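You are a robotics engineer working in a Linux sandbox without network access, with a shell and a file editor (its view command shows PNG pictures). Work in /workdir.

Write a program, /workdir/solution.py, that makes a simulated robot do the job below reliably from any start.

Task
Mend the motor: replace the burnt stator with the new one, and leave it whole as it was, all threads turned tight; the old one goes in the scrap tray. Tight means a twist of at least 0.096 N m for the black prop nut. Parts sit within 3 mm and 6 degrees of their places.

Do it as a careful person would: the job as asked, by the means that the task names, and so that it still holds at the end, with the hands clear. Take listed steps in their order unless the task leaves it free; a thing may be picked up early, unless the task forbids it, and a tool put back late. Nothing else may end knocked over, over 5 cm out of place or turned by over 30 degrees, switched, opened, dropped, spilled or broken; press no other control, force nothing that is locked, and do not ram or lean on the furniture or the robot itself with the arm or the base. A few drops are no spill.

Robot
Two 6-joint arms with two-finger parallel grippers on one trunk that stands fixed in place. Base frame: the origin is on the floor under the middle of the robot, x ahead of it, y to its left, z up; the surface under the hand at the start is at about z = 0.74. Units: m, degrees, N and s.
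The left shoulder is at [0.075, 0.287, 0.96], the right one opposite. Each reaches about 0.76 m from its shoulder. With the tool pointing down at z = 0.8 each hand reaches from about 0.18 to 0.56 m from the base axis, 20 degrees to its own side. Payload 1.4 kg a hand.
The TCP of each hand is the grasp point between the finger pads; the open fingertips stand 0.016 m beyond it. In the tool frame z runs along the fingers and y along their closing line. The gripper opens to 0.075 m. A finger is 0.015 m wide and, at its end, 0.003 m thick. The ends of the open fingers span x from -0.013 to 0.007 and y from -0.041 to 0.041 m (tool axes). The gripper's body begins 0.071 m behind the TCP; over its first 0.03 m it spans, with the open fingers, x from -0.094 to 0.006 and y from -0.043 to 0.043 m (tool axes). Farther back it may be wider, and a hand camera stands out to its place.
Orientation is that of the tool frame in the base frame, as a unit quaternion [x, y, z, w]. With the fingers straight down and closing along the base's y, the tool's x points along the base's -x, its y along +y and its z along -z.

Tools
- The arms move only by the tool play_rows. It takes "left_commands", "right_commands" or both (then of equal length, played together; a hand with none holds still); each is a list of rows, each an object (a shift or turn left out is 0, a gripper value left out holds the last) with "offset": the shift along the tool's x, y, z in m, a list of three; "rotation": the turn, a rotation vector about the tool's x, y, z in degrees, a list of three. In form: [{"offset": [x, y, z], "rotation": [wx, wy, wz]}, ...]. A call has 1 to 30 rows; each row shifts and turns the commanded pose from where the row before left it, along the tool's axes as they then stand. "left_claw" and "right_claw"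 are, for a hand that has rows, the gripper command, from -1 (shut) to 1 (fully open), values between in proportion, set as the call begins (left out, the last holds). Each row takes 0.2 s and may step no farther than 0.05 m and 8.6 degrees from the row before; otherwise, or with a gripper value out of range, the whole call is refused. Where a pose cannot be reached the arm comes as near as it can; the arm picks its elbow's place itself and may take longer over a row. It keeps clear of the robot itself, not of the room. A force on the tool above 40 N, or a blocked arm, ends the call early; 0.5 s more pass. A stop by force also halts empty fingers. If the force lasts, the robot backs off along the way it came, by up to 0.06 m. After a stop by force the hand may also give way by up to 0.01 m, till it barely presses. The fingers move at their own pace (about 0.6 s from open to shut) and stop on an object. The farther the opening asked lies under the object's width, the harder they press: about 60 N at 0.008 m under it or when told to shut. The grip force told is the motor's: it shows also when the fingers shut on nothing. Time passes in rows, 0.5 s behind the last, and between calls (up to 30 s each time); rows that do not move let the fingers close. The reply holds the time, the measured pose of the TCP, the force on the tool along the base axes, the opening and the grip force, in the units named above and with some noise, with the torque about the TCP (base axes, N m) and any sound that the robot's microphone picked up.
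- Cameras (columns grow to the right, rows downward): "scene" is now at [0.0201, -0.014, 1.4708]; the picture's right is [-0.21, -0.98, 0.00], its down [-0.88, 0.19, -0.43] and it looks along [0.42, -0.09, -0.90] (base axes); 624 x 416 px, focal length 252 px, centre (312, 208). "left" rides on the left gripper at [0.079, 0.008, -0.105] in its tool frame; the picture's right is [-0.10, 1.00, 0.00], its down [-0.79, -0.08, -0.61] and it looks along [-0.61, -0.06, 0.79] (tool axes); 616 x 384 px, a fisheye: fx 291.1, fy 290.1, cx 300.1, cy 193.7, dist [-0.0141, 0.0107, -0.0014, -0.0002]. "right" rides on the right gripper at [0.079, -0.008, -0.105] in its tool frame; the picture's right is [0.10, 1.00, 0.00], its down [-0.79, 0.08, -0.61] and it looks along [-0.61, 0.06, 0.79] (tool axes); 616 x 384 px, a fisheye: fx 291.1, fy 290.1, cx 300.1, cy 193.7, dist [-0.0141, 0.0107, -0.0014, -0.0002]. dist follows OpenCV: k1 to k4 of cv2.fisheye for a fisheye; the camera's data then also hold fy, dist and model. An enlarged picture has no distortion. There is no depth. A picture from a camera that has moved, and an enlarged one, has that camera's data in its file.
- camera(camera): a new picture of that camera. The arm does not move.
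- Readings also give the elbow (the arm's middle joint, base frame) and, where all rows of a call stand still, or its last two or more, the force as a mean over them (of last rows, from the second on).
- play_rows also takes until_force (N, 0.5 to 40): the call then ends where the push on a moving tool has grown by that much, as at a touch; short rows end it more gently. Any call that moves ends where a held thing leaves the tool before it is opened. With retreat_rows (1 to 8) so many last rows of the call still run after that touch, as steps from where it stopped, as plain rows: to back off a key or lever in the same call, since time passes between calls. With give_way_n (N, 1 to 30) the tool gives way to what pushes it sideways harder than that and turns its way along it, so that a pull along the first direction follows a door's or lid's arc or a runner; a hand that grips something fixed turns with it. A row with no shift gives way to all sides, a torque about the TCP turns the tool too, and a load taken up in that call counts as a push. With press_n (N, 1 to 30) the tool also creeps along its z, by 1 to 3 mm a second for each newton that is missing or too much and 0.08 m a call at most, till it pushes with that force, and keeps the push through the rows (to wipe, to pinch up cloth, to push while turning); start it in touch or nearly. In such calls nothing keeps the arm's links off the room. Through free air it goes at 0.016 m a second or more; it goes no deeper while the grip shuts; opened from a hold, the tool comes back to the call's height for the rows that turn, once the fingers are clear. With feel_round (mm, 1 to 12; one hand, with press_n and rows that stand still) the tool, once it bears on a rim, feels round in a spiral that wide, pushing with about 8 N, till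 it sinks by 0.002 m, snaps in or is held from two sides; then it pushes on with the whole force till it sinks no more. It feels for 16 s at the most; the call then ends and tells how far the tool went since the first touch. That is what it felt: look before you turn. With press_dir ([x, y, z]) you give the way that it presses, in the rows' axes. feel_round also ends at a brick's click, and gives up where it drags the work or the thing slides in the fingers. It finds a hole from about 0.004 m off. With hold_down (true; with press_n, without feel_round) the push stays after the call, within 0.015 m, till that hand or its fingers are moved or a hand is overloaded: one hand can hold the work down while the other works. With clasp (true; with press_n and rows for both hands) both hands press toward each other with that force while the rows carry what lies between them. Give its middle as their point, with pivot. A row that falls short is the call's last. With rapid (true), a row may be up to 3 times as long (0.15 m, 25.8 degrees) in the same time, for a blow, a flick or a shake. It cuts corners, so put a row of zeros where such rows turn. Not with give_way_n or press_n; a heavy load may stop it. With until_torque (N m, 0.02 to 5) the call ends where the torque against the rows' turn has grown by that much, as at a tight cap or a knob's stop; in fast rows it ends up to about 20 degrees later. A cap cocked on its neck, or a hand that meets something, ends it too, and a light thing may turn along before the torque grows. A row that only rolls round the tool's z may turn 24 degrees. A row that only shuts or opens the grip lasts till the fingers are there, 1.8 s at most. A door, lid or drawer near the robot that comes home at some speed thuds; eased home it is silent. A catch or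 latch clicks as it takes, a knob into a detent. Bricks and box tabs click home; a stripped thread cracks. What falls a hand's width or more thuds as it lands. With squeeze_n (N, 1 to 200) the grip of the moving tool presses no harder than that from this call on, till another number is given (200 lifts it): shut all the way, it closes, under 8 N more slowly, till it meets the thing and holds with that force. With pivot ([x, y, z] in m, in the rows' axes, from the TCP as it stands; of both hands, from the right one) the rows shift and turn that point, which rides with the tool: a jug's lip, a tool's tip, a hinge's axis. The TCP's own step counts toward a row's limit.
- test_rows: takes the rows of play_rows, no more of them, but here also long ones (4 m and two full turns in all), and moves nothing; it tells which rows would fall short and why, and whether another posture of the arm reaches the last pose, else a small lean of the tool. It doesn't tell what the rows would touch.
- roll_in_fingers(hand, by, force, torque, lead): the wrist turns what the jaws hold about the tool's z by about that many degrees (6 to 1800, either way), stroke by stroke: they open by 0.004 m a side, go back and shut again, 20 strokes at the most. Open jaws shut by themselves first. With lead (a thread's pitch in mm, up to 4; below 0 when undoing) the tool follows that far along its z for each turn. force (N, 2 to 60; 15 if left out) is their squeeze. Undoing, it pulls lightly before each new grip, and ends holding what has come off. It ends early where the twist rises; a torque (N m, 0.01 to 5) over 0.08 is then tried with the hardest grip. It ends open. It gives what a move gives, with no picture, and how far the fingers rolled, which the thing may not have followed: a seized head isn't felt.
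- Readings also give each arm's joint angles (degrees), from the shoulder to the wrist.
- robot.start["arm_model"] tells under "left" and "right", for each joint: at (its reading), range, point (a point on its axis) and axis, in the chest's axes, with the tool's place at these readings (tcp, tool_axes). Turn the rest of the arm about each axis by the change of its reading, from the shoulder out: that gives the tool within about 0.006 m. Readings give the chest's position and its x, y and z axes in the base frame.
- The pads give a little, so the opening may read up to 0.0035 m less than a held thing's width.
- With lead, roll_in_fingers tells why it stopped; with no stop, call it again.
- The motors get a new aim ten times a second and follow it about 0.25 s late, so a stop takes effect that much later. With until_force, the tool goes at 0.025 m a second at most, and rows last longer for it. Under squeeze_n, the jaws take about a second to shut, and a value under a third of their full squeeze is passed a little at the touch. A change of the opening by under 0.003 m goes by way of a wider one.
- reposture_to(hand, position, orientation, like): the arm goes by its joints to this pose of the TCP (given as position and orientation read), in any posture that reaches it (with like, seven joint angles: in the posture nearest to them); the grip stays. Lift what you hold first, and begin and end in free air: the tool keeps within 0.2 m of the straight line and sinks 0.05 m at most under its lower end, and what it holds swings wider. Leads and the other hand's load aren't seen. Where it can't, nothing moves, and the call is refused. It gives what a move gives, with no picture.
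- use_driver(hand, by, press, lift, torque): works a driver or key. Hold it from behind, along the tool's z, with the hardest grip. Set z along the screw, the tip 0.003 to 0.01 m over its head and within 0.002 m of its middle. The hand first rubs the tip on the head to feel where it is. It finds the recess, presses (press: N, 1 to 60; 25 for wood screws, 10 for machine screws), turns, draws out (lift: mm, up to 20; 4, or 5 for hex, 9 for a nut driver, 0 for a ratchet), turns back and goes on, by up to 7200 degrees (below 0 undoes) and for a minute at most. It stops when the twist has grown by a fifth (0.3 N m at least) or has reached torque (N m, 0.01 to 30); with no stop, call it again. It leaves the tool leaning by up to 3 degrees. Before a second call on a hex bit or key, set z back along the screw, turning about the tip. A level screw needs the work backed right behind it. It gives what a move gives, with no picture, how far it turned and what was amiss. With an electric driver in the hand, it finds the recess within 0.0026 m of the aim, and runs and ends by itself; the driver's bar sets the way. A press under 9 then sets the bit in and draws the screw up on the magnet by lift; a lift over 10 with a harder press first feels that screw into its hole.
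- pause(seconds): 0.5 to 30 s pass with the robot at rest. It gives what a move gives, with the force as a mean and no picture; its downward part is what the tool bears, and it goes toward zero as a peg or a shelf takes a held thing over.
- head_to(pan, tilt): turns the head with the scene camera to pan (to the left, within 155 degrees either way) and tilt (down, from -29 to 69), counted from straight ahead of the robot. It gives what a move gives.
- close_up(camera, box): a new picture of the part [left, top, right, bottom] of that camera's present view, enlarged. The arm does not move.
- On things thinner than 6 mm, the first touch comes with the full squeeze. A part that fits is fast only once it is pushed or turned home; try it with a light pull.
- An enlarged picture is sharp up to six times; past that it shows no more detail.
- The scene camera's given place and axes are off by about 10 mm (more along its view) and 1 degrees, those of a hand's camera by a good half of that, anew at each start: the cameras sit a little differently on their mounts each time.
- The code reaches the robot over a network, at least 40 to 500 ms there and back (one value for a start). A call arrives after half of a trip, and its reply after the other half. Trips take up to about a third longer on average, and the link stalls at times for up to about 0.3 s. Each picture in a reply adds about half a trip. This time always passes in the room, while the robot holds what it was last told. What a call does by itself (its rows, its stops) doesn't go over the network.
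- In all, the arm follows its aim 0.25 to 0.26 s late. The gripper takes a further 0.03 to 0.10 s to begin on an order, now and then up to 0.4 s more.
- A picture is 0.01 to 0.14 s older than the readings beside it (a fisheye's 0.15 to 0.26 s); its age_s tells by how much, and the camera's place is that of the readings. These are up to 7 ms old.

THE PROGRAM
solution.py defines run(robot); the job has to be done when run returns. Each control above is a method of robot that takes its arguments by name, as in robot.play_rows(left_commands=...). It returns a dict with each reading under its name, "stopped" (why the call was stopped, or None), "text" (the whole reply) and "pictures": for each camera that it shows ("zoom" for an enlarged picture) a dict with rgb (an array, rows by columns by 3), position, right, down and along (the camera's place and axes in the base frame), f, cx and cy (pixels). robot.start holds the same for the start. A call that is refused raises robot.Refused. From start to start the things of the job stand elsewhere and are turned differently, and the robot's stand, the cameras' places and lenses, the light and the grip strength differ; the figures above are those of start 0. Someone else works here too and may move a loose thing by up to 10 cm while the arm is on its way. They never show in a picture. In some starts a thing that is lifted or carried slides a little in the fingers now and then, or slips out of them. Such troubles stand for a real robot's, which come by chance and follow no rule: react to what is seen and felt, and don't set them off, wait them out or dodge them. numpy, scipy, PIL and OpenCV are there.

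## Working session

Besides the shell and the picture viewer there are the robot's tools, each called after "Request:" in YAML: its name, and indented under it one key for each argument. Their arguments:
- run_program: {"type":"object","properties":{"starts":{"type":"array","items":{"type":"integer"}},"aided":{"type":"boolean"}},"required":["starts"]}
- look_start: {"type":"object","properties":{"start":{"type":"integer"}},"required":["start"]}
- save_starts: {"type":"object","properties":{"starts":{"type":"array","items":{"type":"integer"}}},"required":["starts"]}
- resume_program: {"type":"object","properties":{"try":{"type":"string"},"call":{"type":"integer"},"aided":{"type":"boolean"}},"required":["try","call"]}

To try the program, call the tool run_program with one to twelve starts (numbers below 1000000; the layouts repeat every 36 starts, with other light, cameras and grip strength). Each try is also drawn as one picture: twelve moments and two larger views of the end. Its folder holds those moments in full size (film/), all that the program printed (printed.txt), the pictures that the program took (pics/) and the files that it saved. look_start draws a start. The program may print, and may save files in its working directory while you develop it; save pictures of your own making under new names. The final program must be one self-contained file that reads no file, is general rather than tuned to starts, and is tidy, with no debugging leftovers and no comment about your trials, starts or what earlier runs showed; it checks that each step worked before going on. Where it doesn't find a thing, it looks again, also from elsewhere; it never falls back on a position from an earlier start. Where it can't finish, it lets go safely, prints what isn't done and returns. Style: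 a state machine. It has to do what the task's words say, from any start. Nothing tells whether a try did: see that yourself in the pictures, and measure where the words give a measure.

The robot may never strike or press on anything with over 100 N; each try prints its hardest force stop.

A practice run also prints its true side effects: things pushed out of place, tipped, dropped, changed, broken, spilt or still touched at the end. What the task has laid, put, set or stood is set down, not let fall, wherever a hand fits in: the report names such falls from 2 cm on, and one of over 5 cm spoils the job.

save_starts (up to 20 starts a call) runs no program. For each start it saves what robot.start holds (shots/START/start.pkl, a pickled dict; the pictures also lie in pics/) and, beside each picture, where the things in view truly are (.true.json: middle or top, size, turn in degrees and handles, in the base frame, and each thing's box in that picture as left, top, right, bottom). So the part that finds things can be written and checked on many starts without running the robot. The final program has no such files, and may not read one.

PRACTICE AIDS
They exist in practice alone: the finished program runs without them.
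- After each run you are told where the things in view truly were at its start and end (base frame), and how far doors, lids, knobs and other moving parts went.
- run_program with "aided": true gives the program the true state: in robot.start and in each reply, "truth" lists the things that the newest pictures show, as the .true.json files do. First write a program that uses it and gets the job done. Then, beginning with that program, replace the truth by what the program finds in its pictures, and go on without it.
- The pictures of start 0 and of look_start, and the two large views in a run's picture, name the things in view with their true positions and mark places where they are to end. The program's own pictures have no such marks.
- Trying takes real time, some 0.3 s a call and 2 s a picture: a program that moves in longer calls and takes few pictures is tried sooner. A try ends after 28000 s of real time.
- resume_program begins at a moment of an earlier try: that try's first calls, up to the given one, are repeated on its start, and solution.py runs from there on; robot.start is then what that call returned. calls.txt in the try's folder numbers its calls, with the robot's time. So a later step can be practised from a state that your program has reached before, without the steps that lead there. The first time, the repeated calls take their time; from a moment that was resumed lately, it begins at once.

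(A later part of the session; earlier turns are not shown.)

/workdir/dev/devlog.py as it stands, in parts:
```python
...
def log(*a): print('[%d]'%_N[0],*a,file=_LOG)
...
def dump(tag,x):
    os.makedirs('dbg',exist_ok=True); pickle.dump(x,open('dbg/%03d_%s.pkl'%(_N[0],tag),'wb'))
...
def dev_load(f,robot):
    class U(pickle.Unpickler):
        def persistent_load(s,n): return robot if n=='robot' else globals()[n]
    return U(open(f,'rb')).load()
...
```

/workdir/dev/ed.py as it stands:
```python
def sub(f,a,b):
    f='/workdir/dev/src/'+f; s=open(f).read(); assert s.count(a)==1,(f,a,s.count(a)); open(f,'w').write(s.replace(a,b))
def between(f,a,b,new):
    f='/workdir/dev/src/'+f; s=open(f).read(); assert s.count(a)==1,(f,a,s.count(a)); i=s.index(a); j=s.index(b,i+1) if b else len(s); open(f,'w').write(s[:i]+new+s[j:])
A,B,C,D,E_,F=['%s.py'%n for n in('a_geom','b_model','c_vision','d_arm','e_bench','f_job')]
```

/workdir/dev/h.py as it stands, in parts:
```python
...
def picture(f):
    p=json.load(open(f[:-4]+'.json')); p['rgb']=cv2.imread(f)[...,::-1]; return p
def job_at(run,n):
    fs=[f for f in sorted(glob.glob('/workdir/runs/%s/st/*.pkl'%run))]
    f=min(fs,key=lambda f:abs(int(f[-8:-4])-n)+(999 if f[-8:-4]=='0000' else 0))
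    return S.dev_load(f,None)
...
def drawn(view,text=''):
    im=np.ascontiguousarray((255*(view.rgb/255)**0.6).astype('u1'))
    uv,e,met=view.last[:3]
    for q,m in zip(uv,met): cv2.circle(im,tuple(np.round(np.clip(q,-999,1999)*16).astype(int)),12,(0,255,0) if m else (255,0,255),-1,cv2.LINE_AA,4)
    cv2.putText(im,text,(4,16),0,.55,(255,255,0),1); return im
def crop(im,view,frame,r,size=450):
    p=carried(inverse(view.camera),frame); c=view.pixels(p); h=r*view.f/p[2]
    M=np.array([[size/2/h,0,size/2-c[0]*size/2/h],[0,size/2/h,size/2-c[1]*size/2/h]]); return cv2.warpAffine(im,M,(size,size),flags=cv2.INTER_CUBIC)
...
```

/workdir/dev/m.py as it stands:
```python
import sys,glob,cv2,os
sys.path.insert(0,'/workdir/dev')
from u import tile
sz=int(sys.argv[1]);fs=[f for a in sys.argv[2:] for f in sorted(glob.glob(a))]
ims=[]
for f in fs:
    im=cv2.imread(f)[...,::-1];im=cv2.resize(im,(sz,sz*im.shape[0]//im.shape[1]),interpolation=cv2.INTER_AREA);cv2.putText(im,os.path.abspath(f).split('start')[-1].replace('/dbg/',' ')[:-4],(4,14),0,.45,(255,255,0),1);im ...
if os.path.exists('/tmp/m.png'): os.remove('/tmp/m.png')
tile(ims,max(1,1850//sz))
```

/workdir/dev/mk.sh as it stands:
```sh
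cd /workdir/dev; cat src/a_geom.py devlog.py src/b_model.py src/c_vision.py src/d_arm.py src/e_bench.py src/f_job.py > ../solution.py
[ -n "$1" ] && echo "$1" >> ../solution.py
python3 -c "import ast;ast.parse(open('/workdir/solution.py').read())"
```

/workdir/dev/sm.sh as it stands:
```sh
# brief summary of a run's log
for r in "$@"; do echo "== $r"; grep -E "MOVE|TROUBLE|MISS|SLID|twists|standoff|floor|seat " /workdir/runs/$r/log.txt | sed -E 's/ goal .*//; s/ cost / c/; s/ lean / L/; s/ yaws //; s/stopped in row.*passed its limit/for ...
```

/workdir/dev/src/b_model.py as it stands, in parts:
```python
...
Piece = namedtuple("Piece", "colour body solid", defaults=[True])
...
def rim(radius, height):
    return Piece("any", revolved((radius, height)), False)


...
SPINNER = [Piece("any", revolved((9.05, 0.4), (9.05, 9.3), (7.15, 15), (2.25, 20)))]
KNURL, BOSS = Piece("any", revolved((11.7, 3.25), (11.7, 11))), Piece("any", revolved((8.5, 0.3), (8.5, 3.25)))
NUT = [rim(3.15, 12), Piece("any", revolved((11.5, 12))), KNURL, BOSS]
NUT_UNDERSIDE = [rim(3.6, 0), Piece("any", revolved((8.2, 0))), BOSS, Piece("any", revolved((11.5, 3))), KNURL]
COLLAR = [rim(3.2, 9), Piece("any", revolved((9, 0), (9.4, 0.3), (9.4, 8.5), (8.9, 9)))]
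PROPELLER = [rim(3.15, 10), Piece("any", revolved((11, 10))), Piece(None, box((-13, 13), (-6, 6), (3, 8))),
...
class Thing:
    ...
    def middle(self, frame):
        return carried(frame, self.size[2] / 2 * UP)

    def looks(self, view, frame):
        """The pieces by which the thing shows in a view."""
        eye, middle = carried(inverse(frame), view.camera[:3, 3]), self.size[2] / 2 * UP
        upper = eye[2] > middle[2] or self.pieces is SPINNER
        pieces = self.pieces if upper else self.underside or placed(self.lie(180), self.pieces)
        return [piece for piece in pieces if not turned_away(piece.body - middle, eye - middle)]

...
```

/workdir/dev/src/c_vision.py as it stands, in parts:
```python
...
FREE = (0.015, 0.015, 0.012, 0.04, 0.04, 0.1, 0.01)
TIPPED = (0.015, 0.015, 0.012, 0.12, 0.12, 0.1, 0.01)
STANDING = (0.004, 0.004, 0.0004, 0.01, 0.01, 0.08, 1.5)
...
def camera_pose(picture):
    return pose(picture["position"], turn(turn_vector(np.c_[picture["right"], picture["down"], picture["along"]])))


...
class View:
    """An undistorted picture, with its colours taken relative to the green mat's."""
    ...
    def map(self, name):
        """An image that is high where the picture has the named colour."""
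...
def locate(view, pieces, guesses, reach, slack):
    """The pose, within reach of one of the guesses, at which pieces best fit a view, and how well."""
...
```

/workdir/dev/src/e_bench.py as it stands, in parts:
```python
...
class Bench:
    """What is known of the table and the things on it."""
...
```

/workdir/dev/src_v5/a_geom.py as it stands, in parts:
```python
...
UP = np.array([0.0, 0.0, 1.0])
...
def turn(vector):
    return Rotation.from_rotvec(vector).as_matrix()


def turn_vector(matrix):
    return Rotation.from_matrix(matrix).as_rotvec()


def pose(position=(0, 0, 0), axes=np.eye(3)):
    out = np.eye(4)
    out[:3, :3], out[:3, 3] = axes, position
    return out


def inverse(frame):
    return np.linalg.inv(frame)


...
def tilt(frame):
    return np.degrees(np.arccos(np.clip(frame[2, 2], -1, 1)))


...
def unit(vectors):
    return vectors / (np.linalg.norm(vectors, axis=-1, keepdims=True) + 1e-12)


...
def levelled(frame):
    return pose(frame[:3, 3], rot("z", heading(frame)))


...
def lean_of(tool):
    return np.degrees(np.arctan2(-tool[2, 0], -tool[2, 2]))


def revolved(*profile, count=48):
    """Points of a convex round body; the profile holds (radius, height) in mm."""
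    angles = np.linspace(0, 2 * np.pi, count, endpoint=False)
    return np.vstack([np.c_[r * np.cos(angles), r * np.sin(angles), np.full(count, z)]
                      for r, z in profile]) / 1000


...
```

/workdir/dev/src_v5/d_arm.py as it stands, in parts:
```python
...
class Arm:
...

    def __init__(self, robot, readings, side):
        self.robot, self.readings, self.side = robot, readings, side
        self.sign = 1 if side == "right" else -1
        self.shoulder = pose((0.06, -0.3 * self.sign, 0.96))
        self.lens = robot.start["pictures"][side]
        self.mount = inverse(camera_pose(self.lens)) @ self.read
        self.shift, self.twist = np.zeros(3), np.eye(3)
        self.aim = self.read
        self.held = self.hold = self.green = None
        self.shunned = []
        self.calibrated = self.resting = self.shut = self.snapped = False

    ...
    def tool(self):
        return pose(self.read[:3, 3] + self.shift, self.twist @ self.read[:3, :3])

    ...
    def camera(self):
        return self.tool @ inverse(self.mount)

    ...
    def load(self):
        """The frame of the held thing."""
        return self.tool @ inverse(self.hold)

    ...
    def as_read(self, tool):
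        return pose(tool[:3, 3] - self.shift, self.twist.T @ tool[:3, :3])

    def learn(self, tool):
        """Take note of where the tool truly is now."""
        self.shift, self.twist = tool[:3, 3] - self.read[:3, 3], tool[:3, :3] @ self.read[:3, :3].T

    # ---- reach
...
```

```bash
cd /workdir/dev; sh sm.sh 049_start78 | cut -c1-170; grep -v "recognise" ../runs/049_start78/log.txt | awk '/MOVE/{n++} n>=1' | cut -c1-170 | head -70
```

```text
== 049_start78

[593] MOVE prop nut right c0.39 L5[27, 81];
[595] TROUBLE the prop nut doesn't lie the way it seemed to;
[597] MOVE prop nut right c2.70 L43 tip 180>98[27, -90]; floor -1.4;
[615] TROUBLE the fingers shut to 0.0 mm, which is not the prop nut's width;
[635] TROUBLE the spinner wasn't found;
[657] TROUBLE the spinner wasn't found;
[679] TROUBLE the spinner wasn't found;
[701] TROUBLE the spinner wasn't found;
[723] TROUBLE the spinner wasn't found;
[745] TROUBLE the spinner wasn't found;
[768] MOVE prop nut right c0.24 L5[88, -39]; floor 2.8; seat -6.8;
[809] TROUBLE the nut slid past the start of its thread, and may be upside down;
[593] MOVE prop nut right cost 0.39 lean 5 yaws [27, 81] goal [ 0.4861 -0.2237  0.835 ] 6
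[593] STATE pick_up prop nut cpu 1
 .594 r 22 {'right_claw': 0.032} t 933.4 p [388.6 -84.3 800.1] lag [-0.7 -0.4  4. ] [-0.5 -0.2 -0.6] F [-0.14, -0.07, 0.69] Tz -0.03 w 38.9 0.0 
[595] TROUBLE the prop nut doesn't lie the way it seemed to
[595] STATE recover prop nut cpu 3
[595] STATE survey prop nut cpu 3
 .596 r 20  t 939.7 p [ 230.8 -408.2 1008.3] lag [1.4 0.1 0.3] [ 0.1 -0.3 -0.4] F [-1.19, 0.28, -0.8] Tz -0.02 w 38.9 0.0 
[597] mat shares {'motor': 0.02, 'scrap': 0.07, 'spinn': 0.0, 'burnt': 0.0, 'prop ': 0.79}
[597] likely prop nut [ 0.39 -0.08] 0 0.58
[597] STATE choose prop nut cpu 4
[597] MOVE prop nut right cost 2.70 lean 43 tip 180>98 yaws [27, -90] goal [ 0.325  -0.2309  0.7536] 2
[597] STATE pick_up prop nut cpu 32
 .598 r 22 {'right_claw': 0.032} t 974.3 p [385.5 -83.9 798.3] lag [-2.1 -0.8  0.9] [-0.3  0.3 -0.8] F [-0.04, 0.12, 0.72] Tz -0.03 w 38.9 0.1 
 .600 r 9  t 979.5 p [401.7 -97.5 750.4] lag [-1.  -1.7  1.1] [-0.1  0.4 -0.7] F [-0.26, 0.09, 0.87] Tz -0.04 w 38.9 0.1 
 .601 r 6  t 981.3 p [401.8 -97.3 736.8] lag [-0.7 -1.5 -0. ] [-0.1  0.5 -0.6] F [-0.58, -0.17, 0.81] Tz -0.04 w 38.9 0.0 
 .602 r 3  t 982.5 p [401.7 -97.1 734.4] lag [-0.9 -1.3 -0.4] [-0.1  0.5 -0.6] F [-0.86, -0.24, 0.77] Tz -0.06 w 38.9 0.0 
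 .603 r 3  t 983.8 p [402.1 -97.2 732.4] lag [-0.6 -1.4 -0.4] [-0.1  0.4 -0.7] F [-0.41, 0.08, 0.95] Tz -0.01 w 38.9 0.1 
 .604 r 3  t 985.1 p [401.  -96.  731.3] lag [-1.7 -0.3  0.5] [-0.   0.4 -0.5] F [-0.34, -0.09, 1.53] Tz -0.01 w 38.9 0.0 
 .605 r 3  t 986.3 p [400.8 -96.1 730.9] lag [-1.9 -0.4  2.1] [-0.2  0.4 -0.4] F [-6.04, -3.44, 11.57] Tz -0.1 w 38.9 0.1 
 .606 r 3  t 987.5 p [401.3 -95.7 731.4] lag [-1.5  0.   0.5] [-0.1  0.2 -0.4] F [-4.07, -2.21, 7.37] Tz -0.1 w 38.9 0.0 
[606] floor -1.4
 .607 r 3  t 988.8 p [402.9 -95.5 732.8] lag [ 0.2  0.2 -1.1] [ 0.1  0.1 -0.5] F [-0.1, 0.0, -1.09] Tz -0.05 w 38.9 0.1 
 .609 r 3  t 990.4 p [395.2 -92.2 733.6] lag [-0.4  0.  -1.7] [-0.1  0.3  0.5] F [1.0, 0.24, -0.67] Tz 0.05 w 38.9 0.0 
 .611 r 3  t 992.1 p [397.4 -91.2 736.8] lag [ 0.3  0.4 -0.3] [ 0.1 -0.2 -0.1] F [0.57, 0.29, -1.39] Tz 0.0 w 38.9 0.1 
 .612 r 3  t 993.3 p [395.5 -92.8 733.7] lag [-0.8 -0.9  0.5] [-0.2  0.3 -0.2] F [0.05, -0.17, 0.64] Tz -0.01 w 38.9 0.1 
 .613 r 3  t 994.5 p [395.1 -92.2 733.6] lag [-1.9 -0.9  0.5] [-0.2  0.2 -0.1] F [-0.44, -0.29, 1.19] Tz 0.02 w 38.9 0.1 
 .614 r 3  t 995.8 p [396.6 -91.2 733.6] lag [-1.3 -0.5  0.5] [-0.1  0.2 -0.1] F [-0.79, -0.94, 1.02] Tz 0.01 w 38.9 0.1 
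 .615 r 2 {'squeeze_n': 200, 'right_claw': -1.0} t 997.0 p [399.  -90.1 734.9] lag [1.  0.6 1.7] [ 0.1 -0.  -0.1] F [-0.46, -0.54, 1.35] Tz 0.02 w 0.0 41.2 heard: thud
[615] TROUBLE the fingers shut to 0.0 mm, which is not the prop nut's width
[615] STATE recover prop nut cpu 36
 .616 r 1 {'right_claw': -0.573} t 998.0 p [397.5 -91.1 733.8] lag [-0.4 -0.3  0.7] [-0.1  0.3 -0.1] F [0.06, 0.19, 0.57] Tz -0.02 w 15.9 0.0 
[616] STATE survey prop nut cpu 36
 .617 r 23  t 1003.2 p [ 230.5 -408.6 1007.7] lag [ 1.1 -0.4 -0.3] [-0.1 -0.3 -0.6] F [-1.07, 0.08, -0.94] Tz -0.02 w 15.9 0.1 
[618] mat shares {'motor': 0.02, 'scrap': 0.07, 'spinn': 1.0, 'burnt': 0.0, 'prop ': 1.0}
[618] likely prop nut [ 0.4325 -0.06  ] 0 0.7
[618] STATE look_around prop nut cpu 37
 .619 r 15 {'right_claw': -1.0} t 1008.8 p [ 362.9 -244.2  930.9] lag [1.1 2.2 0.5] [ 0.6 -0.3  0.4] F [-1.75, -0.41, -0.52] Tz 0.01 w 0.0 41.7 
 .621 r 16 {'right_claw': -1.0} t 1013.0 p [ 377.1 -243.5  930.3] lag [-1.2 -1.   0.3] [-0.8  0.4 -0.5] F [1.84, 0.77, 0.17] Tz -0.04 w 0.0 41.2 
 .623 r 15 {'right_claw': -1.0} t 1017.0 p [ 378.8 -241.4  930.2] lag [-1.5  1.2 -0.2] [0.4 0.6 0.6] F [1.8, 0.49, 0.42] Tz -0.02 w 0.0 41.4 
 .625 r 15 {'right_claw': -1.0} t 1021.1 p [ 379.6 -243.8  930. ] lag [ 1.  -0.1 -0. ] [ 0.1 -0.5  0.7] F [-1.57, -0.03, -0.54] Tz 0.01 w 0.0 41.3 
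 .627 r 13  t 1024.7 p [ 229.1 -409.2 1005.6] lag [-0.2 -0.8 -2.4] [-0.4  0.1 -0.4] F [-0.06, -0.34, -0.73] Tz -0.05 w 0.0 41.3 
 .628 l 15 {'left_claw': -1.0} t 1028.7 p [274.4  38.2 930.3] lag [ 1.3 -0.1  0. ] [ 0.2 -0.8  0.6] F [-1.11, 1.47, -0.64] Tz 0.02 w 0.0 34.5 
 .630 l 16 {'left_claw': -1.0} t 1032.8 p [275.5  35.6 929.6] lag [ 0.1 -0.7 -0.5] [ 0.3  0.3 -0.3] F [1.47, -1.15, 0.21] Tz -0.02 w 0.0 33.9 
 .632 l 15 {'left_claw': -1.0} t 1036.9 p [277.9  34.8 929. ] lag [ 1.6  0.4 -1.4] [0.9 0.  0.7] F [0.8, -1.07, 0.07] Tz 0.04 w 0.0 34.6 
 .634 l 15 {'left_claw': -1.0} t 1040.9 p [276.9  33.4 930.9] lag [ 2.4 -1.9  0.8] [-0.5 -0.3  1. ] F [-1.18, 1.61, -0.86] Tz 0.04 w 0.0 33.9 
[635] TROUBLE the spinner wasn't found
[635] STATE recover prop nut cpu 39
 .636 r 1 {'right_claw': -0.573} t 1042.3 p [ 229.5 -409.  1006.2] lag [ 0.2 -0.6 -1.8] [-0.5  0.  -0.2] F [0.89, -0.36, 0.33] Tz -0.01 w 15.9 0.0 
 .637 l 1 {'left_claw': -0.573} t 1043.5 p [276.9  34.  931. ] lag [ 2.4 -1.4  0.9] [-0.  -0.2  0.6] F [-0.9, 1.56, -0.74] Tz 0.01 w 15.9 0.1 
[637] STATE survey prop nut cpu 39
 .638 r 6  t 1045.3 p [ 229.4 -408.9 1006.1] lag [ 0.1 -0.5 -1.9] [-0.5  0.  -0.2] F [0.65, -0.48, 0.49] Tz -0.02 w 15.9 0.1 
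 .639 l 16  t 1049.1 p [ 221.8  240.7 1007.1] lag [ 3.8 -3.   1.1] [-0.4 -0.5 -0.6] F [0.44, -0.16, 0.35] Tz -0.05 w 15.9 0.2 
[640] mat shares {'motor': 0.02, 'scrap': 0.07, 'spinn': 1.0, 'burnt': 0.0, 'prop ': 0.58}
[640] STATE look_around prop nut cpu 40
 .641 r 15 {'right_claw': -1.0} t 1054.4 p [ 363.  -245.6  929.7] lag [ 1.3  0.8 -0.7] [ 0.5 -0.1  0.1] F [-1.1, 0.07, -0.23] Tz 0.0 w 0.0 41.6 
 .643 r 16 {'right_claw': -1.0} t 1058.7 p [ 376.8 -244.   929.5] lag [-1.4 -1.5 -0.5] [-0.6  0.1 -0.3] F [1.87, 0.66, 0.36] Tz -0.05 w 0.0 41.3 
 .645 r 15 {'right_claw': -1.0} t 1062.7 p [ 378.6 -242.   929.7] lag [-1.8  0.5 -0.6] [0.2 0.5 0.4] F [0.9, 0.55, 0.08] Tz 0.02 w 0.0 41.0 
 .647 r 15 {'right_claw': -1.0} t 1066.8 p [ 379.2 -243.3  930.2] lag [0.5 0.4 0.2] [ 0.3 -0.5  0.8] F [-1.76, -0.25, -0.5] Tz 0.0 w 0.0 41.5 
 .649 r 13  t 1070.4 p [ 229.8 -411.3 1006.3] lag [ 0.5 -2.9 -1.7] [-0.5  0.1 -0.6] F [-0.49, -0.04, -0.38] Tz -0.06 w 0.0 41.8 
 .650 l 15 {'left_claw': -1.0} t 1074.2 p [276.1  36.5 932. ] lag [ 3.1 -1.8  1.7] [ 0.1 -0.7  0.6] F [-0.99, 1.16, -0.54] Tz 0.02 w 0.0 41.4 
 .652 l 16 {'left_claw': -1.0} t 1078.3 p [276.   35.5 929.5] lag [ 0.6 -0.8 -0.6] [ 0.1  0.4 -0.3] F [1.45, -1.19, 0.36] Tz 0.0 w 0.0 41.1 
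 .654 l 15 {'left_claw': -1.0} t 1082.4 p [278.5  35.6 929.7] lag [ 2.2  1.2 -0.6] [ 0.9 -0.1  0.8] F [1.3, -1.22, 0.52] Tz 0.03 w 0.0 41.8 
 .656 l 15 {'left_claw': -1.0} t 1086.4 p [277.2  34.  930.7] lag [ 2.7 -1.4  0.6] [-0.4 -0.4  0.8] F [-0.89, 1.4, -0.62] Tz 0.04 w 0.0 41.8 
[657] TROUBLE the spinner wasn't found
[657] STATE recover prop nut cpu 42
 .658 r 1 {'right_claw': -0.573} t 1087.8 p [ 229.6 -411.5 1006.8] lag [ 0.3 -3.1 -1.2] [-0.5 -0.  -0.5] F [-0.05, 0.25, -0.52] Tz -0.02 w 15.9 0.0 
 .659 l 1 {'left_claw': -0.573} t 1088.8 p [277.   34.4 931.2] lag [ 2.6 -1.   1.1] [-0.1 -0.2  0.7] F [-0.8, 1.19, -0.52] Tz 0.03 w 15.9 0.1 
[659] STATE survey prop nut cpu 42
 .660 r 6  t 1090.7 p [ 229.6 -411.4 1007.3] lag [ 0.3 -3.  -0.7] [-0.5 -0.  -0.5] F [0.18, 0.35, -0.51] Tz -0.04 w 15.9 0.1 
 .661 l 16  t 1094.5 p [ 220.1  241.5 1005.3] lag [ 2.1 -2.2 -0.7] [-0.4 -0.5 -0.4] F [1.01, 0.06, 0.73] Tz -0.02 w 15.9 0.0 
```

```bash
cd /workdir/dev; grep -E "^\[(59[3-9]|6[01][0-9])\].*(recognise|TRUTH)" ../runs/049_start78/log.txt | awk '{ if ($0 ~ /TRUTH/ || $0 ~ /q0\.[6-9]|q1/) print }' | cut -c1-150; ls ../runs/049_start78/dbg | head -20; python3 m.py 420 '../runs/049_start78/dbg/595_*.jpg' '../runs/049_start78/dbg/599_*.jpg' '../runs/049_start78/dbg/608_*.jpg' '../runs/049_start78/dbg/610_*.jpg'
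```

```text
[593] recognise spinner q1.00 c0.87 [414.4 -67.7 738.5] d [ 0.2 12.3 -1.5] yaw 0.0 tilt 0.1
[593] recognise prop nut q0.94 c0.88 [394.5 -78.7 741.5] d [4.5 1.3 1.5] yaw -0.1 tilt 0.0
[593] recognise prop nut q0.69 c0.65 [379.7 -80.1 748.7] d [-4.3 -0.1 -3.3] yaw 83.8 tilt 89.8
[593] recognise prop nut q0.83 c0.72 [382.6 -86.2 750.2] d [-1.8 -3.9 -1.8] yaw 43.8 tilt 85.4
[593] recognise prop nut q0.92 c0.78 [386.3 -89.  751.9] d [ 0.6 -4.8 -0.1] yaw 62.0 tilt 86.6
[593] recognise prop nut q0.77 c0.69 [390.  -91.3 753.1] d [ 2.3 -5.8  1.1] yaw 71.8 tilt 87.7
[593] recognise prop nut q0.71 c0.79 [392.6 -89.4 753.1] d [ 2.6 -3.4  1.1] yaw 127.1 tilt 89.8
[593] recognise prop nut q0.78 c0.72 [393.2 -78.4 751.2] d [ 0.9  7.1 -0.8] yaw -70.3 tilt 92.0
[593] recognise prop nut q0.76 c0.54 [392.  -78.4 748.2] d [-2.2  5.9 -3.8] yaw -36.3 tilt 90.6
[593] recognise prop nut q0.77 c0.55 [392.  -78.5 748.2] d [-3.6  3.8 -3.8] yaw 10.0 tilt 90.7
[593] recognise prop nut q0.69 c0.57 [392.1 -79.7 748.6] d [-3.9  0.3 -3.4] yaw 25.3 tilt 90.8
[593] recognise prop nut q0.72 c0.65 [392.7 -78.7 750.4] d [-2.8 -1.  -1.6] yaw 32.6 tilt 91.9
[593] recognise prop nut q0.77 c0.65 [392.6 -78.8 751.5] d [-1.7 -3.1 -0.5] yaw 57.1 tilt 91.7
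[593] recognise prop nut q0.71 c0.73 [392.  -78.1 752.8] d [-0.3 -3.7  0.8] yaw -114.1 tilt 89.8
[593] recognise prop nut q0.63 c0.79 [389.6 -75.5 753. ] d [-0.4 -1.5  1. ] yaw 119.1 tilt 90.7
[593] recognise prop nut q0.92 c0.80 [387.5 -67.6 751.1] d [-0.2  6.8 -0.9] yaw -73.0 tilt 86.7
[593] recognise prop nut q0.75 c0.64 [382.4 -71.  748.3] d [-3.4  4.7 -3.7] yaw -35.3 tilt 88.3
[593] recognise prop nut q0.70 c0.65 [380.9 -73.2 748.9] d [-3.5  4.5 -3.1] yaw -120.0 tilt 90.1
[593] recognise prop nut q0.97 c0.90 [395.6 -78.5 753.6] d [5.6 1.5 1.6] yaw 180.0 tilt 180.0
[595] recognise prop nut q0.85 c1.00 [399.8 -92.6 735.4] d [10.5 -8.8 -4.6] yaw -48.1 tilt 1.0
[595] recognise prop nut q0.84 c1.00 [399.1 -92.9 751.8] d [ 9.8 -9.1 -0.2] yaw 131.8 tilt 179.0
[597] recognise spinner q1.00 c0.90 [414.1 -67.3 739. ] d [ 0.5  0.3 -1. ] yaw 0.0 tilt 0.1
[597] recognise prop nut q0.97 c0.87 [394.3 -78.9 741.4] d [4.3 1.1 1.4] yaw -0.1 tilt 0.0
[597] recognise prop nut q0.68 c0.64 [379.8 -80.5 748.3] d [-4.2 -0.5 -3.7] yaw 52.5 tilt 89.8
[597] recognise prop nut q0.84 c0.72 [382.7 -86.4 750.2] d [-1.8 -4.1 -1.8] yaw 42.1 tilt 85.1
[597] recognise prop nut q0.92 c0.77 [383.7 -87.3 751. ] d [-2. -3. -1.] yaw 47.4 tilt 85.2
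[597] recognise prop nut q0.72 c0.69 [389.9 -91.3 753.1] d [ 2.2 -5.8  1.1] yaw 72.8 tilt 87.7
[597] recognise prop nut q0.67 c0.79 [392.6 -89.4 753.1] d [ 2.6 -3.4  1.1] yaw 111.4 tilt 89.7
[597] recognise prop nut q0.88 c0.73 [396.9 -87.6 754.6] d [ 4.6 -2.1  2.6] yaw -54.8 tilt 90.4
[597] recognise prop nut q0.78 c0.72 [397.7 -87.2 754.7] d [ 3.4 -3.   2.7] yaw 74.3 tilt 90.0
[597] recognise prop nut q0.78 c0.56 [392.4 -77.5 748.5] d [-3.1  4.8 -3.5] yaw 4.1 tilt 90.9
[597] recognise prop nut q0.73 c0.57 [391.7 -79.4 748.7] d [-4.3  0.6 -3.3] yaw 12.4 tilt 90.4
[597] recognise prop nut q0.70 c0.65 [392.8 -78.8 750.4] d [-2.8 -1.1 -1.6] yaw 36.9 tilt 91.9
[597] recognise prop nut q0.79 c0.66 [392.3 -78.7 751.6] d [-1.9 -3.  -0.4] yaw 50.9 tilt 91.7
[597] recognise prop nut q0.62 c0.73 [391.9 -78.3 752.8] d [-0.4 -3.9  0.8] yaw -45.9 tilt 89.9
[597] recognise prop nut q0.63 c0.94 [389.8 -72.4 752.6] d [-0.2  1.6  0.6] yaw 110.9 tilt 90.9
[597] recognise prop nut q0.94 c0.80 [387.5 -67.7 751.1] d [-0.2  6.7 -0.9] yaw -69.9 tilt 86.5
[597] recognise prop nut q0.76 c0.65 [381.7 -72.1 748.3] d [-4.1  3.7 -3.7] yaw 16.8 tilt 89.9
[597] recognise prop nut q0.62 c0.67 [380.2 -77.3 748.4] d [-4.3  0.4 -3.6] yaw -75.3 tilt 89.9
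[597] recognise prop nut q0.94 c0.89 [395.7 -78.7 753.6] d [5.7 1.3 1.6] yaw 180.0 tilt 180.0
[599] recognise prop nut q0.75 c0.98 [402.4 -95.5 735.9] d [ 14.8 -12.6 -16.1] yaw 132.6 tilt 177.0
[608] recognise prop nut q0.71 c0.99 [395.7 -92.3 734.4] d [-7.   3.4 -0.1] yaw 132.5 tilt 179.7
[608] recognise prop nut q0.77 c0.99 [395.9 -92.3 734.3] d [-6.7  3.4 -0.1] yaw 132.4 tilt 177.1
[610] recognise prop nut q0.72 c0.98 [396.6 -91.5 734.3] d [ 1.   0.8 -0. ] yaw 133.1 tilt 179.8
[610] recognise prop nut q0.78 c0.98 [394.9 -92.  734.8] d [-0.8  0.3  0.4] yaw 132.1 tilt 177.7
[618] recognise prop nut q0.98 c0.82 [434.5 -59.6 740.3] d [2.  0.4 0.3] yaw 0.0 tilt 0.0
[618] recognise prop nut q0.88 c0.82 [422.5 -59.5 748.4] d [-4.   0.5 -3.6] yaw -130.0 tilt 90.2
[618] recognise prop nut q0.78 c0.70 [423.6 -67.2 748.9] d [-3.4 -4.9 -3.1] yaw 33.4 tilt 87.4
[618] recognise prop nut q0.87 c0.79 [427.  -69.5 750.7] d [-1.2 -5.3 -1.3] yaw 63.1 tilt 86.9
[618] recognise prop nut q0.79 c0.85 [428.4 -68.6 751.2] d [-1.8 -3.1 -0.8] yaw -104.4 tilt 90.5
[618] recognise prop nut q0.79 c0.94 [433.5 -65.5 752. ] d [1.  0.5 0. ] yaw -80.7 tilt 90.3
[618] recognise prop nut q0.64 c0.64 [433.9 -58.7 748.8] d [-0.9  6.9 -3.2] yaw -64.9 tilt 91.8
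[618] recognise prop nut q0.67 c0.71 [433.5 -63.1 748.6] d [-3.2  1.1 -3.4] yaw 137.7 tilt 89.5
[618] recognise prop nut q0.95 c0.79 [440.8 -60.3 754.1] d [2.7 2.  2.1] yaw 173.8 tilt 88.2
[618] recognise prop nut q0.67 c0.72 [434.7 -59.3 749.2] d [-3.8  0.7 -2.8] yaw -164.8 tilt 88.9
[618] recognise prop nut q0.71 c0.56 [443.5 -54.4 757.4] d [5.5 3.3 5.4] yaw -162.7 tilt 88.4
[618] recognise prop nut q0.79 c0.67 [433.2 -59.2 750.5] d [-3.6 -3.4 -1.5] yaw 65.0 tilt 92.5
[618] recognise prop nut q0.71 c0.92 [434.4 -53.4 751.9] d [-0.4  1.  -0.1] yaw -123.5 tilt 89.6
[618] recognise prop nut q0.82 c0.88 [431.  -49.2 751. ] d [-1.5  4.8 -1. ] yaw 87.0 tilt 90.8
[618] recognise prop nut q0.85 c0.77 [428.3 -48.1 750.1] d [-1.9  6.3 -1.9] yaw -70.2 tilt 86.8
[618] recognise prop nut q0.72 c0.68 [423.8 -50.3 747.3] d [-4.5  5.5 -4.7] yaw -51.6 tilt 88.2
[618] recognise prop nut q0.90 c0.80 [422.7 -57.8 748.1] d [-4.2 -0.1 -3.9] yaw -94.4 tilt 90.0
[618] recognise prop nut q0.98 c0.81 [435.9 -59.8 753.8] d [3.4 0.2 1.8] yaw -180.0 tilt 179.9
593_chart.pkl
593_prop_nut.jpg
593_spinner.jpg
595_prop_nut.jpg
597_chart.pkl
597_prop_nut.jpg
597_spinner.jpg
599_prop_nut.jpg
608_prop_nut.jpg
610_prop_nut.jpg
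618_chart.pkl
618_prop_nut.jpg
618_spinner.jpg
620_spinner.jpg
622_spinner.jpg
624_spinner.jpg
626_spinner.jpg
629_spinner.jpg
631_spinner.jpg
633_spinner.jpg
```

View /tmp/m.png

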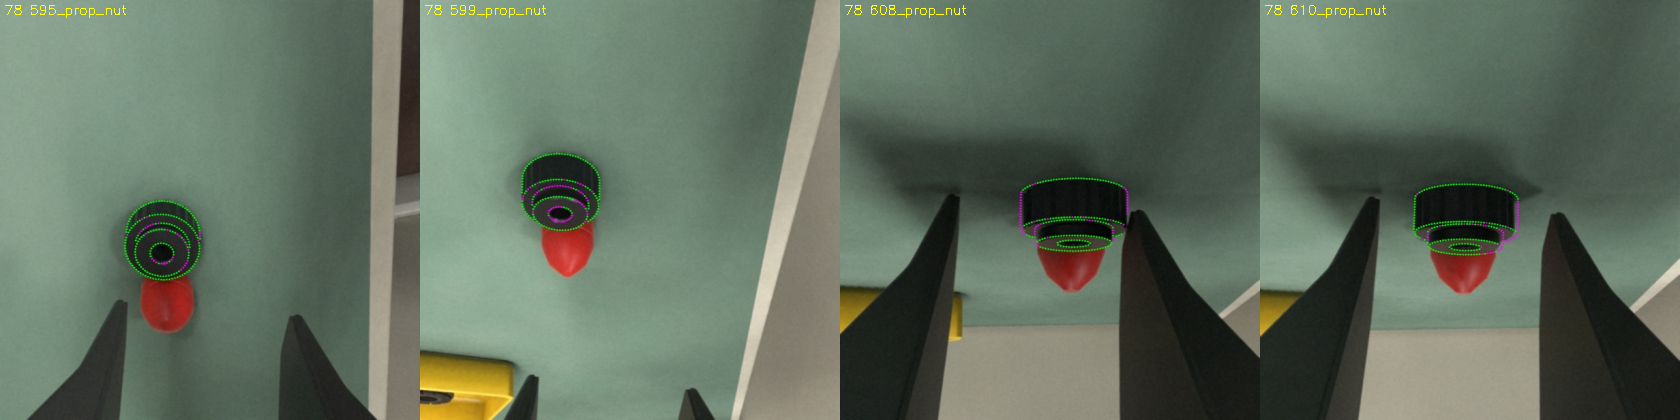

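```bash
cd /workdir/dev; cat >> h.py <<'E'
def cases(run,offset=0):
    """like new_cases, for resumed runs too"""
    d='/workdir/runs/'+run
    fs=sorted(glob.glob(d+'/pics/*_zoom.png'),key=lambda f:int(os.path.basename(f).split('_')[0]))
    calls=[int(l.split()[0]) for l in open(d+'/calls.txt') if 'close_up' in l][-len(fs):]
    P=dict(zip(calls,fs)); f=open(d+'/cases.pkl','rb')
    while True:
        try: n,nm,cam,green,hid,guesses,reach,slack,frame=pickle.load(f)
        except EOFError: return
        def mk(n=n,cam=cam,green=green,hid=hid):
            v=View(picture(P[n-offset]),green); v.camera=cam; v.hidden=cv2.imdecode(hid,0); return v
        yield n,nm,mk,guesses,reach,slack,frame
E
grep close_up ../runs/049_start78/calls.txt | head -3 | cut -c1-100; grep -c . ../runs/049_start78/calls.txt
cat > s7.py <<'E'
from h import *
b=Bench(); ims=[]; seen=set()
for n,nm,mk,g,reach,slack,frame in cases('049_start78'):
    if n in (608,610) and n not in seen:
        seen.add(n); v=mk(); ray=unit(frame[:3,3]-v.camera[:3,3])
        for sl in (FREE,TIPPED):
          for dd in (-0.005,0,0.005,0.01):
            f,q=locate(v,b.nut.looks(v,frame),[pose(dd*ray)@frame],0.003,sl)
            print(n,sl[3],dd,'q%.2f'%q,'depth %.1f'%(1000*(f-frame)[:3,3]@ray),'tilt %.1f'%tilt(f))
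        ims.append(crop(drawn(v),v,b.nut.middle(f),0.022,600))
cv2.imwrite('/tmp/m.png',np.hstack(ims)[...,::-1])
E
./py s7.py
```

```text
3 5.4 s close_up
5 12.3 s close_up
6 12.5 s close_up
809
608 0.04 -0.005 q0.83 depth 0.4 tilt 177.5
608 0.04 0 q0.85 depth 1.4 tilt 176.6
608 0.04 0.005 q0.79 depth 0.1 tilt 177.4
608 0.04 0.01 q0.85 depth 4.2 tilt 177.4
608 0.12 -0.005 q0.83 depth 0.3 tilt 176.8
608 0.12 0 q0.83 depth 1.9 tilt 176.0
608 0.12 0.005 q0.80 depth -0.1 tilt 176.8
608 0.12 0.01 q0.84 depth 4.1 tilt 176.8
610 0.04 -0.005 q0.82 depth -0.3 tilt 177.3
610 0.04 0 q0.76 depth -2.5 tilt 177.0
610 0.04 0.005 q0.80 depth 1.2 tilt 177.0
610 0.04 0.01 q0.88 depth 4.0 tilt 176.3
610 0.12 -0.005 q0.84 depth -1.2 tilt 176.8
610 0.12 0 q0.75 depth -2.3 tilt 176.3
610 0.12 0.005 q0.82 depth 1.2 tilt 176.5
610 0.12 0.01 q0.88 depth 4.0 tilt 176.1
```

View /tmp/m.png

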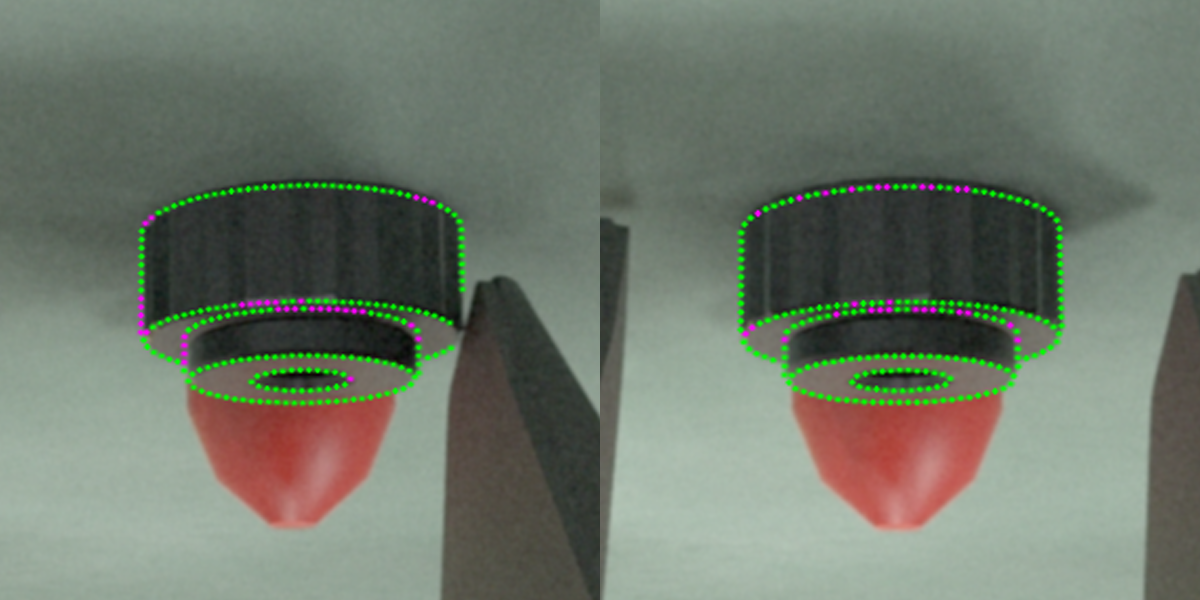

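```bash
cd /workdir/dev; cat > s8.py <<'E'
from h import *
from multiprocessing import Pool
cv2.setNumThreads(1)
def one(run):
    out=[]
    try: j0=S.dev_load('/workdir/runs/%s/st/0000.pkl'%run,None); j=job_at(run,9999)
    except Exception as e: return []
    T={t.name:t for t in Bench().things}; seen=set()
    for n,nm,mk,g,reach,slack,frame in cases(run):
        if n in seen or n<5: continue
        seen.add(n)
        if nm!='sight' and slack!=FREE: continue
        v=mk(); cr=camera_pose(v.picture)
        if cr[2,3]>1.2: continue
        L=[l for l in open('/workdir/runs/%s/log.txt'%run) if l.startswith(' .') and int(l.split()[0][1:])<n][-1]
        k=0 if L.split()[1]=='r' else 1
        read=cr@j0.arms[k].mount
        if nm=='sight': true=g[0]@inverse(frame)@v.camera@j.arms[k].mount; out.append((run,n,k,nm,read,true))
        elif abs(lean_of(read))>25 and nm in('scrap tray','burnt stator','new stator','bell'):
            f,q=locate(v,T[nm].looks(v,frame),[frame],0.002,TIPPED)
            if q>.75 and tilt(f)<15: out.append((run,n,k,nm,read,levelled(f)@inverse(f)@v.camera@j.arms[k].mount))
    return out
runs=[os.path.basename(d) for d in sorted(glob.glob('/workdir/runs/03[28]_*'))]
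R=sum(Pool(2).map(one,runs),[]); pickle.dump(R,open('/workdir/dev/tw.pkl','wb')); print(len(R))
E
time ./py s8.py; cat > s9.py <<'E'
from h import *
R=pickle.load(open('/workdir/dev/tw.pkl','rb')); last={}
E=[];S_=[]
for run,n,k,nm,read,true in R:
    if (run,k) in last:
        r0,t0=last[run,k]; r0,t0,r,t=(x[:3,:3] for x in(r0,t0,read,true))
        roll=turn(turn_vector(r0.T@t0)*(0,0,1))
        preds=[t0@r0.T@r, r@r0.T@t0, (t0@roll.T@r0.T)@r@roll, r]
        e=[np.degrees(np.arccos(min((p@t.T)[2,2],1))) for p in preds]
        if nm!='sight': E.append(e); print(run,n,k,nm[:6],'lean %.0f'%lean_of(read),'roll %.1f'%np.degrees(turn_vector(roll)[2]),np.round(e,1)) if len(E)%3==0 else 0
        elif np.degrees(np.linalg.norm(turn_vector(r0.T@r)))>30: S_.append(e)
    if nm=='sight': last[run,k]=(read,true)
print('world tool hybrid none'); print(len(E),np.mean(E,0),np.max(E,0)); print(len(S_),np.mean(S_,0),np.max(S_,0))
E
./py s9.py
```

```text
1156
032_start40 298 1 burnt  lean 30 roll 1.4 [2.1 0.5 1.7 4.7]
032_start42 291 0 burnt  lean 28 roll 2.6 [1.  2.7 2.  5.6]
032_start42 378 0 burnt  lean 28 roll 2.6 [1.6 1.  2.3 7.5]
032_start42 416 0 burnt  lean 30 roll 2.6 [2.5 1.1 1.4 6.2]
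038_start105 334 1 burnt  lean 44 roll -3.6 [3.3 1.7 1.8 3.6]
038_start78 319 0 scrap  lean 34 roll 3.7 [2.6 0.5 0.9 6.5]
038_start80 333 1 scrap  lean 32 roll -2.4 [1.  0.8 1.5 2.1]
038_start82 287 0 new st lean -30 roll 4.0 [6.  6.2 6.4 6.2]
038_start84 306 1 burnt  lean 26 roll -3.2 [1.1 0.7 0.3 2.2]
world tool hybrid none
29 [2.3337 1.9363 1.9605 4.7481] [ 8.9634 11.6069 10.3884 11.1196]
508 [0.6327 2.4992 0.5857 2.3558] [ 3.0396 11.6391  2.0291  7.789 ]
real	0m34.165s
user	0m40.594s
sys	0m2.136s
```

```bash
cd /workdir/dev; cat > e2.py <<'E'
from ed import *
sub(B,'''KNURL, BOSS = Piece("any", revolved((11.7, 3.25), (11.7, 11))), Piece("any", revolved((8.5, 0.3), (8.5, 3.25)))
NUT = [rim(3.15, 12), Piece("any", revolved((11.5, 12))), KNURL, BOSS]
NUT_UNDERSIDE = [rim(3.6, 0), Piece("any", revolved((8.2, 0))), BOSS, Piece("any", revolved((11.5, 3))), KNURL]
''','''BOSS = Piece("any", revolved((8.5, 0.3), (8.5, 3.25)))
NUT = [rim(3.15, 12), Piece("any", revolved((11.5, 12))), Piece("any", revolved((11.7, 3.25), (11.7, 11))), BOSS]
NUT_UNDERSIDE = [rim(3.6, 0), Piece("any", revolved((8.2, 0))), BOSS, Piece("any", revolved((11.5, 3))),
                 Piece("any", revolved((11.7, 3.25), (11.7, 11.8)))]
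''')
sub(D,"        self.shift, self.twist = np.zeros(3), np.eye(3)\n","        self.shift, self.twist, self.roll = np.zeros(3), np.eye(3), np.eye(3)\n")
sub(D,"self.twist @ self.read[:3, :3])","self.twist @ self.read[:3, :3] @ self.roll)")
sub(D,"self.twist.T @ tool[:3, :3])","self.twist.T @ tool[:3, :3] @ self.roll.T)")
sub(D,'''        """Take note of where the tool truly is now."""
        self.shift, self.twist = tool[:3, 3] - self.read[:3, 3], tool[:3, :3] @ self.read[:3, :3].T
''','''        """Take note of where the tool truly is now. What its roll is off by goes along when it leans."""
        self.roll = turn(turn_vector(self.read[:3, :3].T @ tool[:3, :3]) * UP)
        self.shift, self.twist = tool[:3, 3] - self.read[:3, 3], tool[:3, :3] @ (self.read[:3, :3] @ self.roll).T
''')
sub(D,'''    def __init__(self, robot, readings, side):''','''    roll = np.eye(3)  #DEV
    def __init__(self, robot, readings, side):''')
E
./py e2.py; sh mk.sh; grep -n "twist" src/*.py | grep -v twists | cut -c1-120; sed -i 's/for sl in (FREE,TIPPED)/for sl in (FREE,)/; s/(-0.005,0,0.005,0.01)/(-0.005,0,0.005,0.01,0.015)/' s7.py; ./py s7.py
```

```text
src/d_arm.py:54:        self.shift, self.twist, self.roll = np.zeros(3), np.eye(3), np.eye(3)
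src/d_arm.py:69:        return pose(self.read[:3, 3] + self.shift, self.twist @ self.read[:3, :3] @ self.roll)
src/d_arm.py:98:        return pose(tool[:3, 3] - self.shift, self.twist.T @ tool[:3, :3] @ self.roll.T)
src/d_arm.py:103:        self.shift, self.twist = tool[:3, 3] - self.read[:3, 3], tool[:3, :3] @ (self.read[:3, :3] @ se
src/f_job.py:110:        log("sight q%.2f" % share, "moved", ((stand.frame @ inverse(frame) @ arm.tool - arm.tool)[:3, 3
src/f_job.py:249:    def twist_home(self, arm, nut):
src/f_job.py:250:        """Turn the snug nut on in small steps with the hardest grip; returns the twist at which it sto
src/f_job.py:462:        """Run the nut down till it is snug, twist it home, and see that it stands on its seat."""
src/f_job.py:465:            if arm.torque > SNUG_TORQUE and self.twist_home(arm, nut) > TIGHT_TORQUE:
608 0.04 -0.005 q0.90 depth 7.2 tilt 176.3
608 0.04 0 q0.91 depth 7.2 tilt 176.3
608 0.04 0.005 q0.91 depth 7.2 tilt 176.3
608 0.04 0.01 q0.91 depth 7.2 tilt 176.4
608 0.04 0.015 q0.91 depth 7.2 tilt 176.3
610 0.04 -0.005 q0.92 depth 5.4 tilt 176.4
610 0.04 0 q0.92 depth 5.4 tilt 176.4
610 0.04 0.005 q0.92 depth 5.4 tilt 176.4
610 0.04 0.01 q0.92 depth 5.5 tilt 176.4
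610 0.04 0.015 q0.92 depth 5.5 tilt 176.4
```

```bash
cd /workdir/dev; cat > s7.py <<'E'
from h import *
T={t.name:t for t in Bench().things}
for d in sorted(glob.glob('/workdir/runs/03[248]_*'))+glob.glob('/workdir/runs/04[49]_*'):
  run=os.path.basename(d); seen=set()
  for n,nm,mk,g,reach,slack,frame in cases(run):
    if n in seen or nm=='sight' or reach!=0.006: continue
    seen.add(n); v=mk(); t=T[nm]; ray=unit(t.middle(frame)-v.camera[:3,3])
    if ray[2]<-0.5: continue
    o=[]
    for sl in (STANDING,FREE,TIPPED):
        f,q=locate(v,t.looks(v,g[0]),g,0.006,sl); o.append('q%.2f d%5.1f t%3.0f'%(q,1000*(t.middle(f)-t.middle(g[0]))@ray,tilt(f)))
    print(run,n,nm[:5],'%.2f'%-ray[2],' | '.join(o))
E
./py s7.py
```

```text
032_start21 318 new s 0.48 q0.90 d  0.9 t  1 | q0.92 d  0.5 t  1 | q0.92 d  0.5 t  1
032_start40 307 burnt 0.49 q0.95 d -0.3 t  1 | q0.95 d -0.8 t  2 | q0.96 d -0.8 t  2
032_start42 300 burnt 0.36 q0.81 d -0.1 t  0 | q0.91 d -1.7 t  1 | q0.91 d -1.7 t  1
032_start42 344 burnt 0.38 q0.85 d -1.4 t  1 | q0.86 d -1.0 t  4 | q0.86 d -1.0 t  4
032_start42 391 burnt 0.36 q0.95 d  0.6 t  1 | q0.93 d -0.2 t  1 | q0.94 d -0.2 t  1
034_start32 500 prop  0.23 q0.92 d  2.1 t180 | q0.92 d  0.2 t179 | q0.92 d  0.2 t179
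034_start34 296 burnt 0.40 q0.90 d  0.8 t  1 | q0.92 d -0.1 t  1 | q0.93 d -0.1 t  1
034_start34 326 burnt 0.35 q0.85 d  0.5 t  0 | q0.93 d -1.2 t  0 | q0.94 d -1.2 t  0
038_start105 312 burnt 0.25 q0.94 d  1.2 t  2 | q0.93 d  0.0 t  2 | q0.93 d -0.1 t  2
038_start78 310 burnt 0.29 q0.88 d  0.3 t  1 | q0.93 d -0.6 t  1 | q0.93 d -0.6 t  1
038_start78 608 prop  0.26 q0.62 d -2.8 t180 | q0.91 d  2.6 t176 | q0.90 d  2.5 t176
038_start78 640 prop  0.25 q0.72 d  1.1 t180 | q0.90 d  3.9 t177 | q0.90 d  3.7 t177
038_start80 326 burnt 0.36 q0.85 d  0.2 t  1 | q0.91 d -1.3 t  2 | q0.90 d -1.3 t  2
038_start80 363 new s 0.50 q0.92 d -0.2 t  1 | q0.92 d -0.8 t  1 | q0.92 d -0.8 t  1
038_start84 323 new s 0.15 q0.87 d  0.9 t  1 | q0.95 d  0.2 t  1 | q0.95 d  0.2 t  1
049_start78 608 prop  0.26 q0.64 d -1.5 t180 | q0.91 d  3.6 t176 | q0.90 d  3.7 t176
049_start78 610 prop  0.26 q0.68 d  2.2 t180 | q0.92 d  6.5 t176 | q0.92 d  6.5 t176
044_start105 376 new s 0.27 q0.95 d -0.3 t  0 | q0.95 d -0.8 t  1 | q0.95 d -0.8 t  1
```

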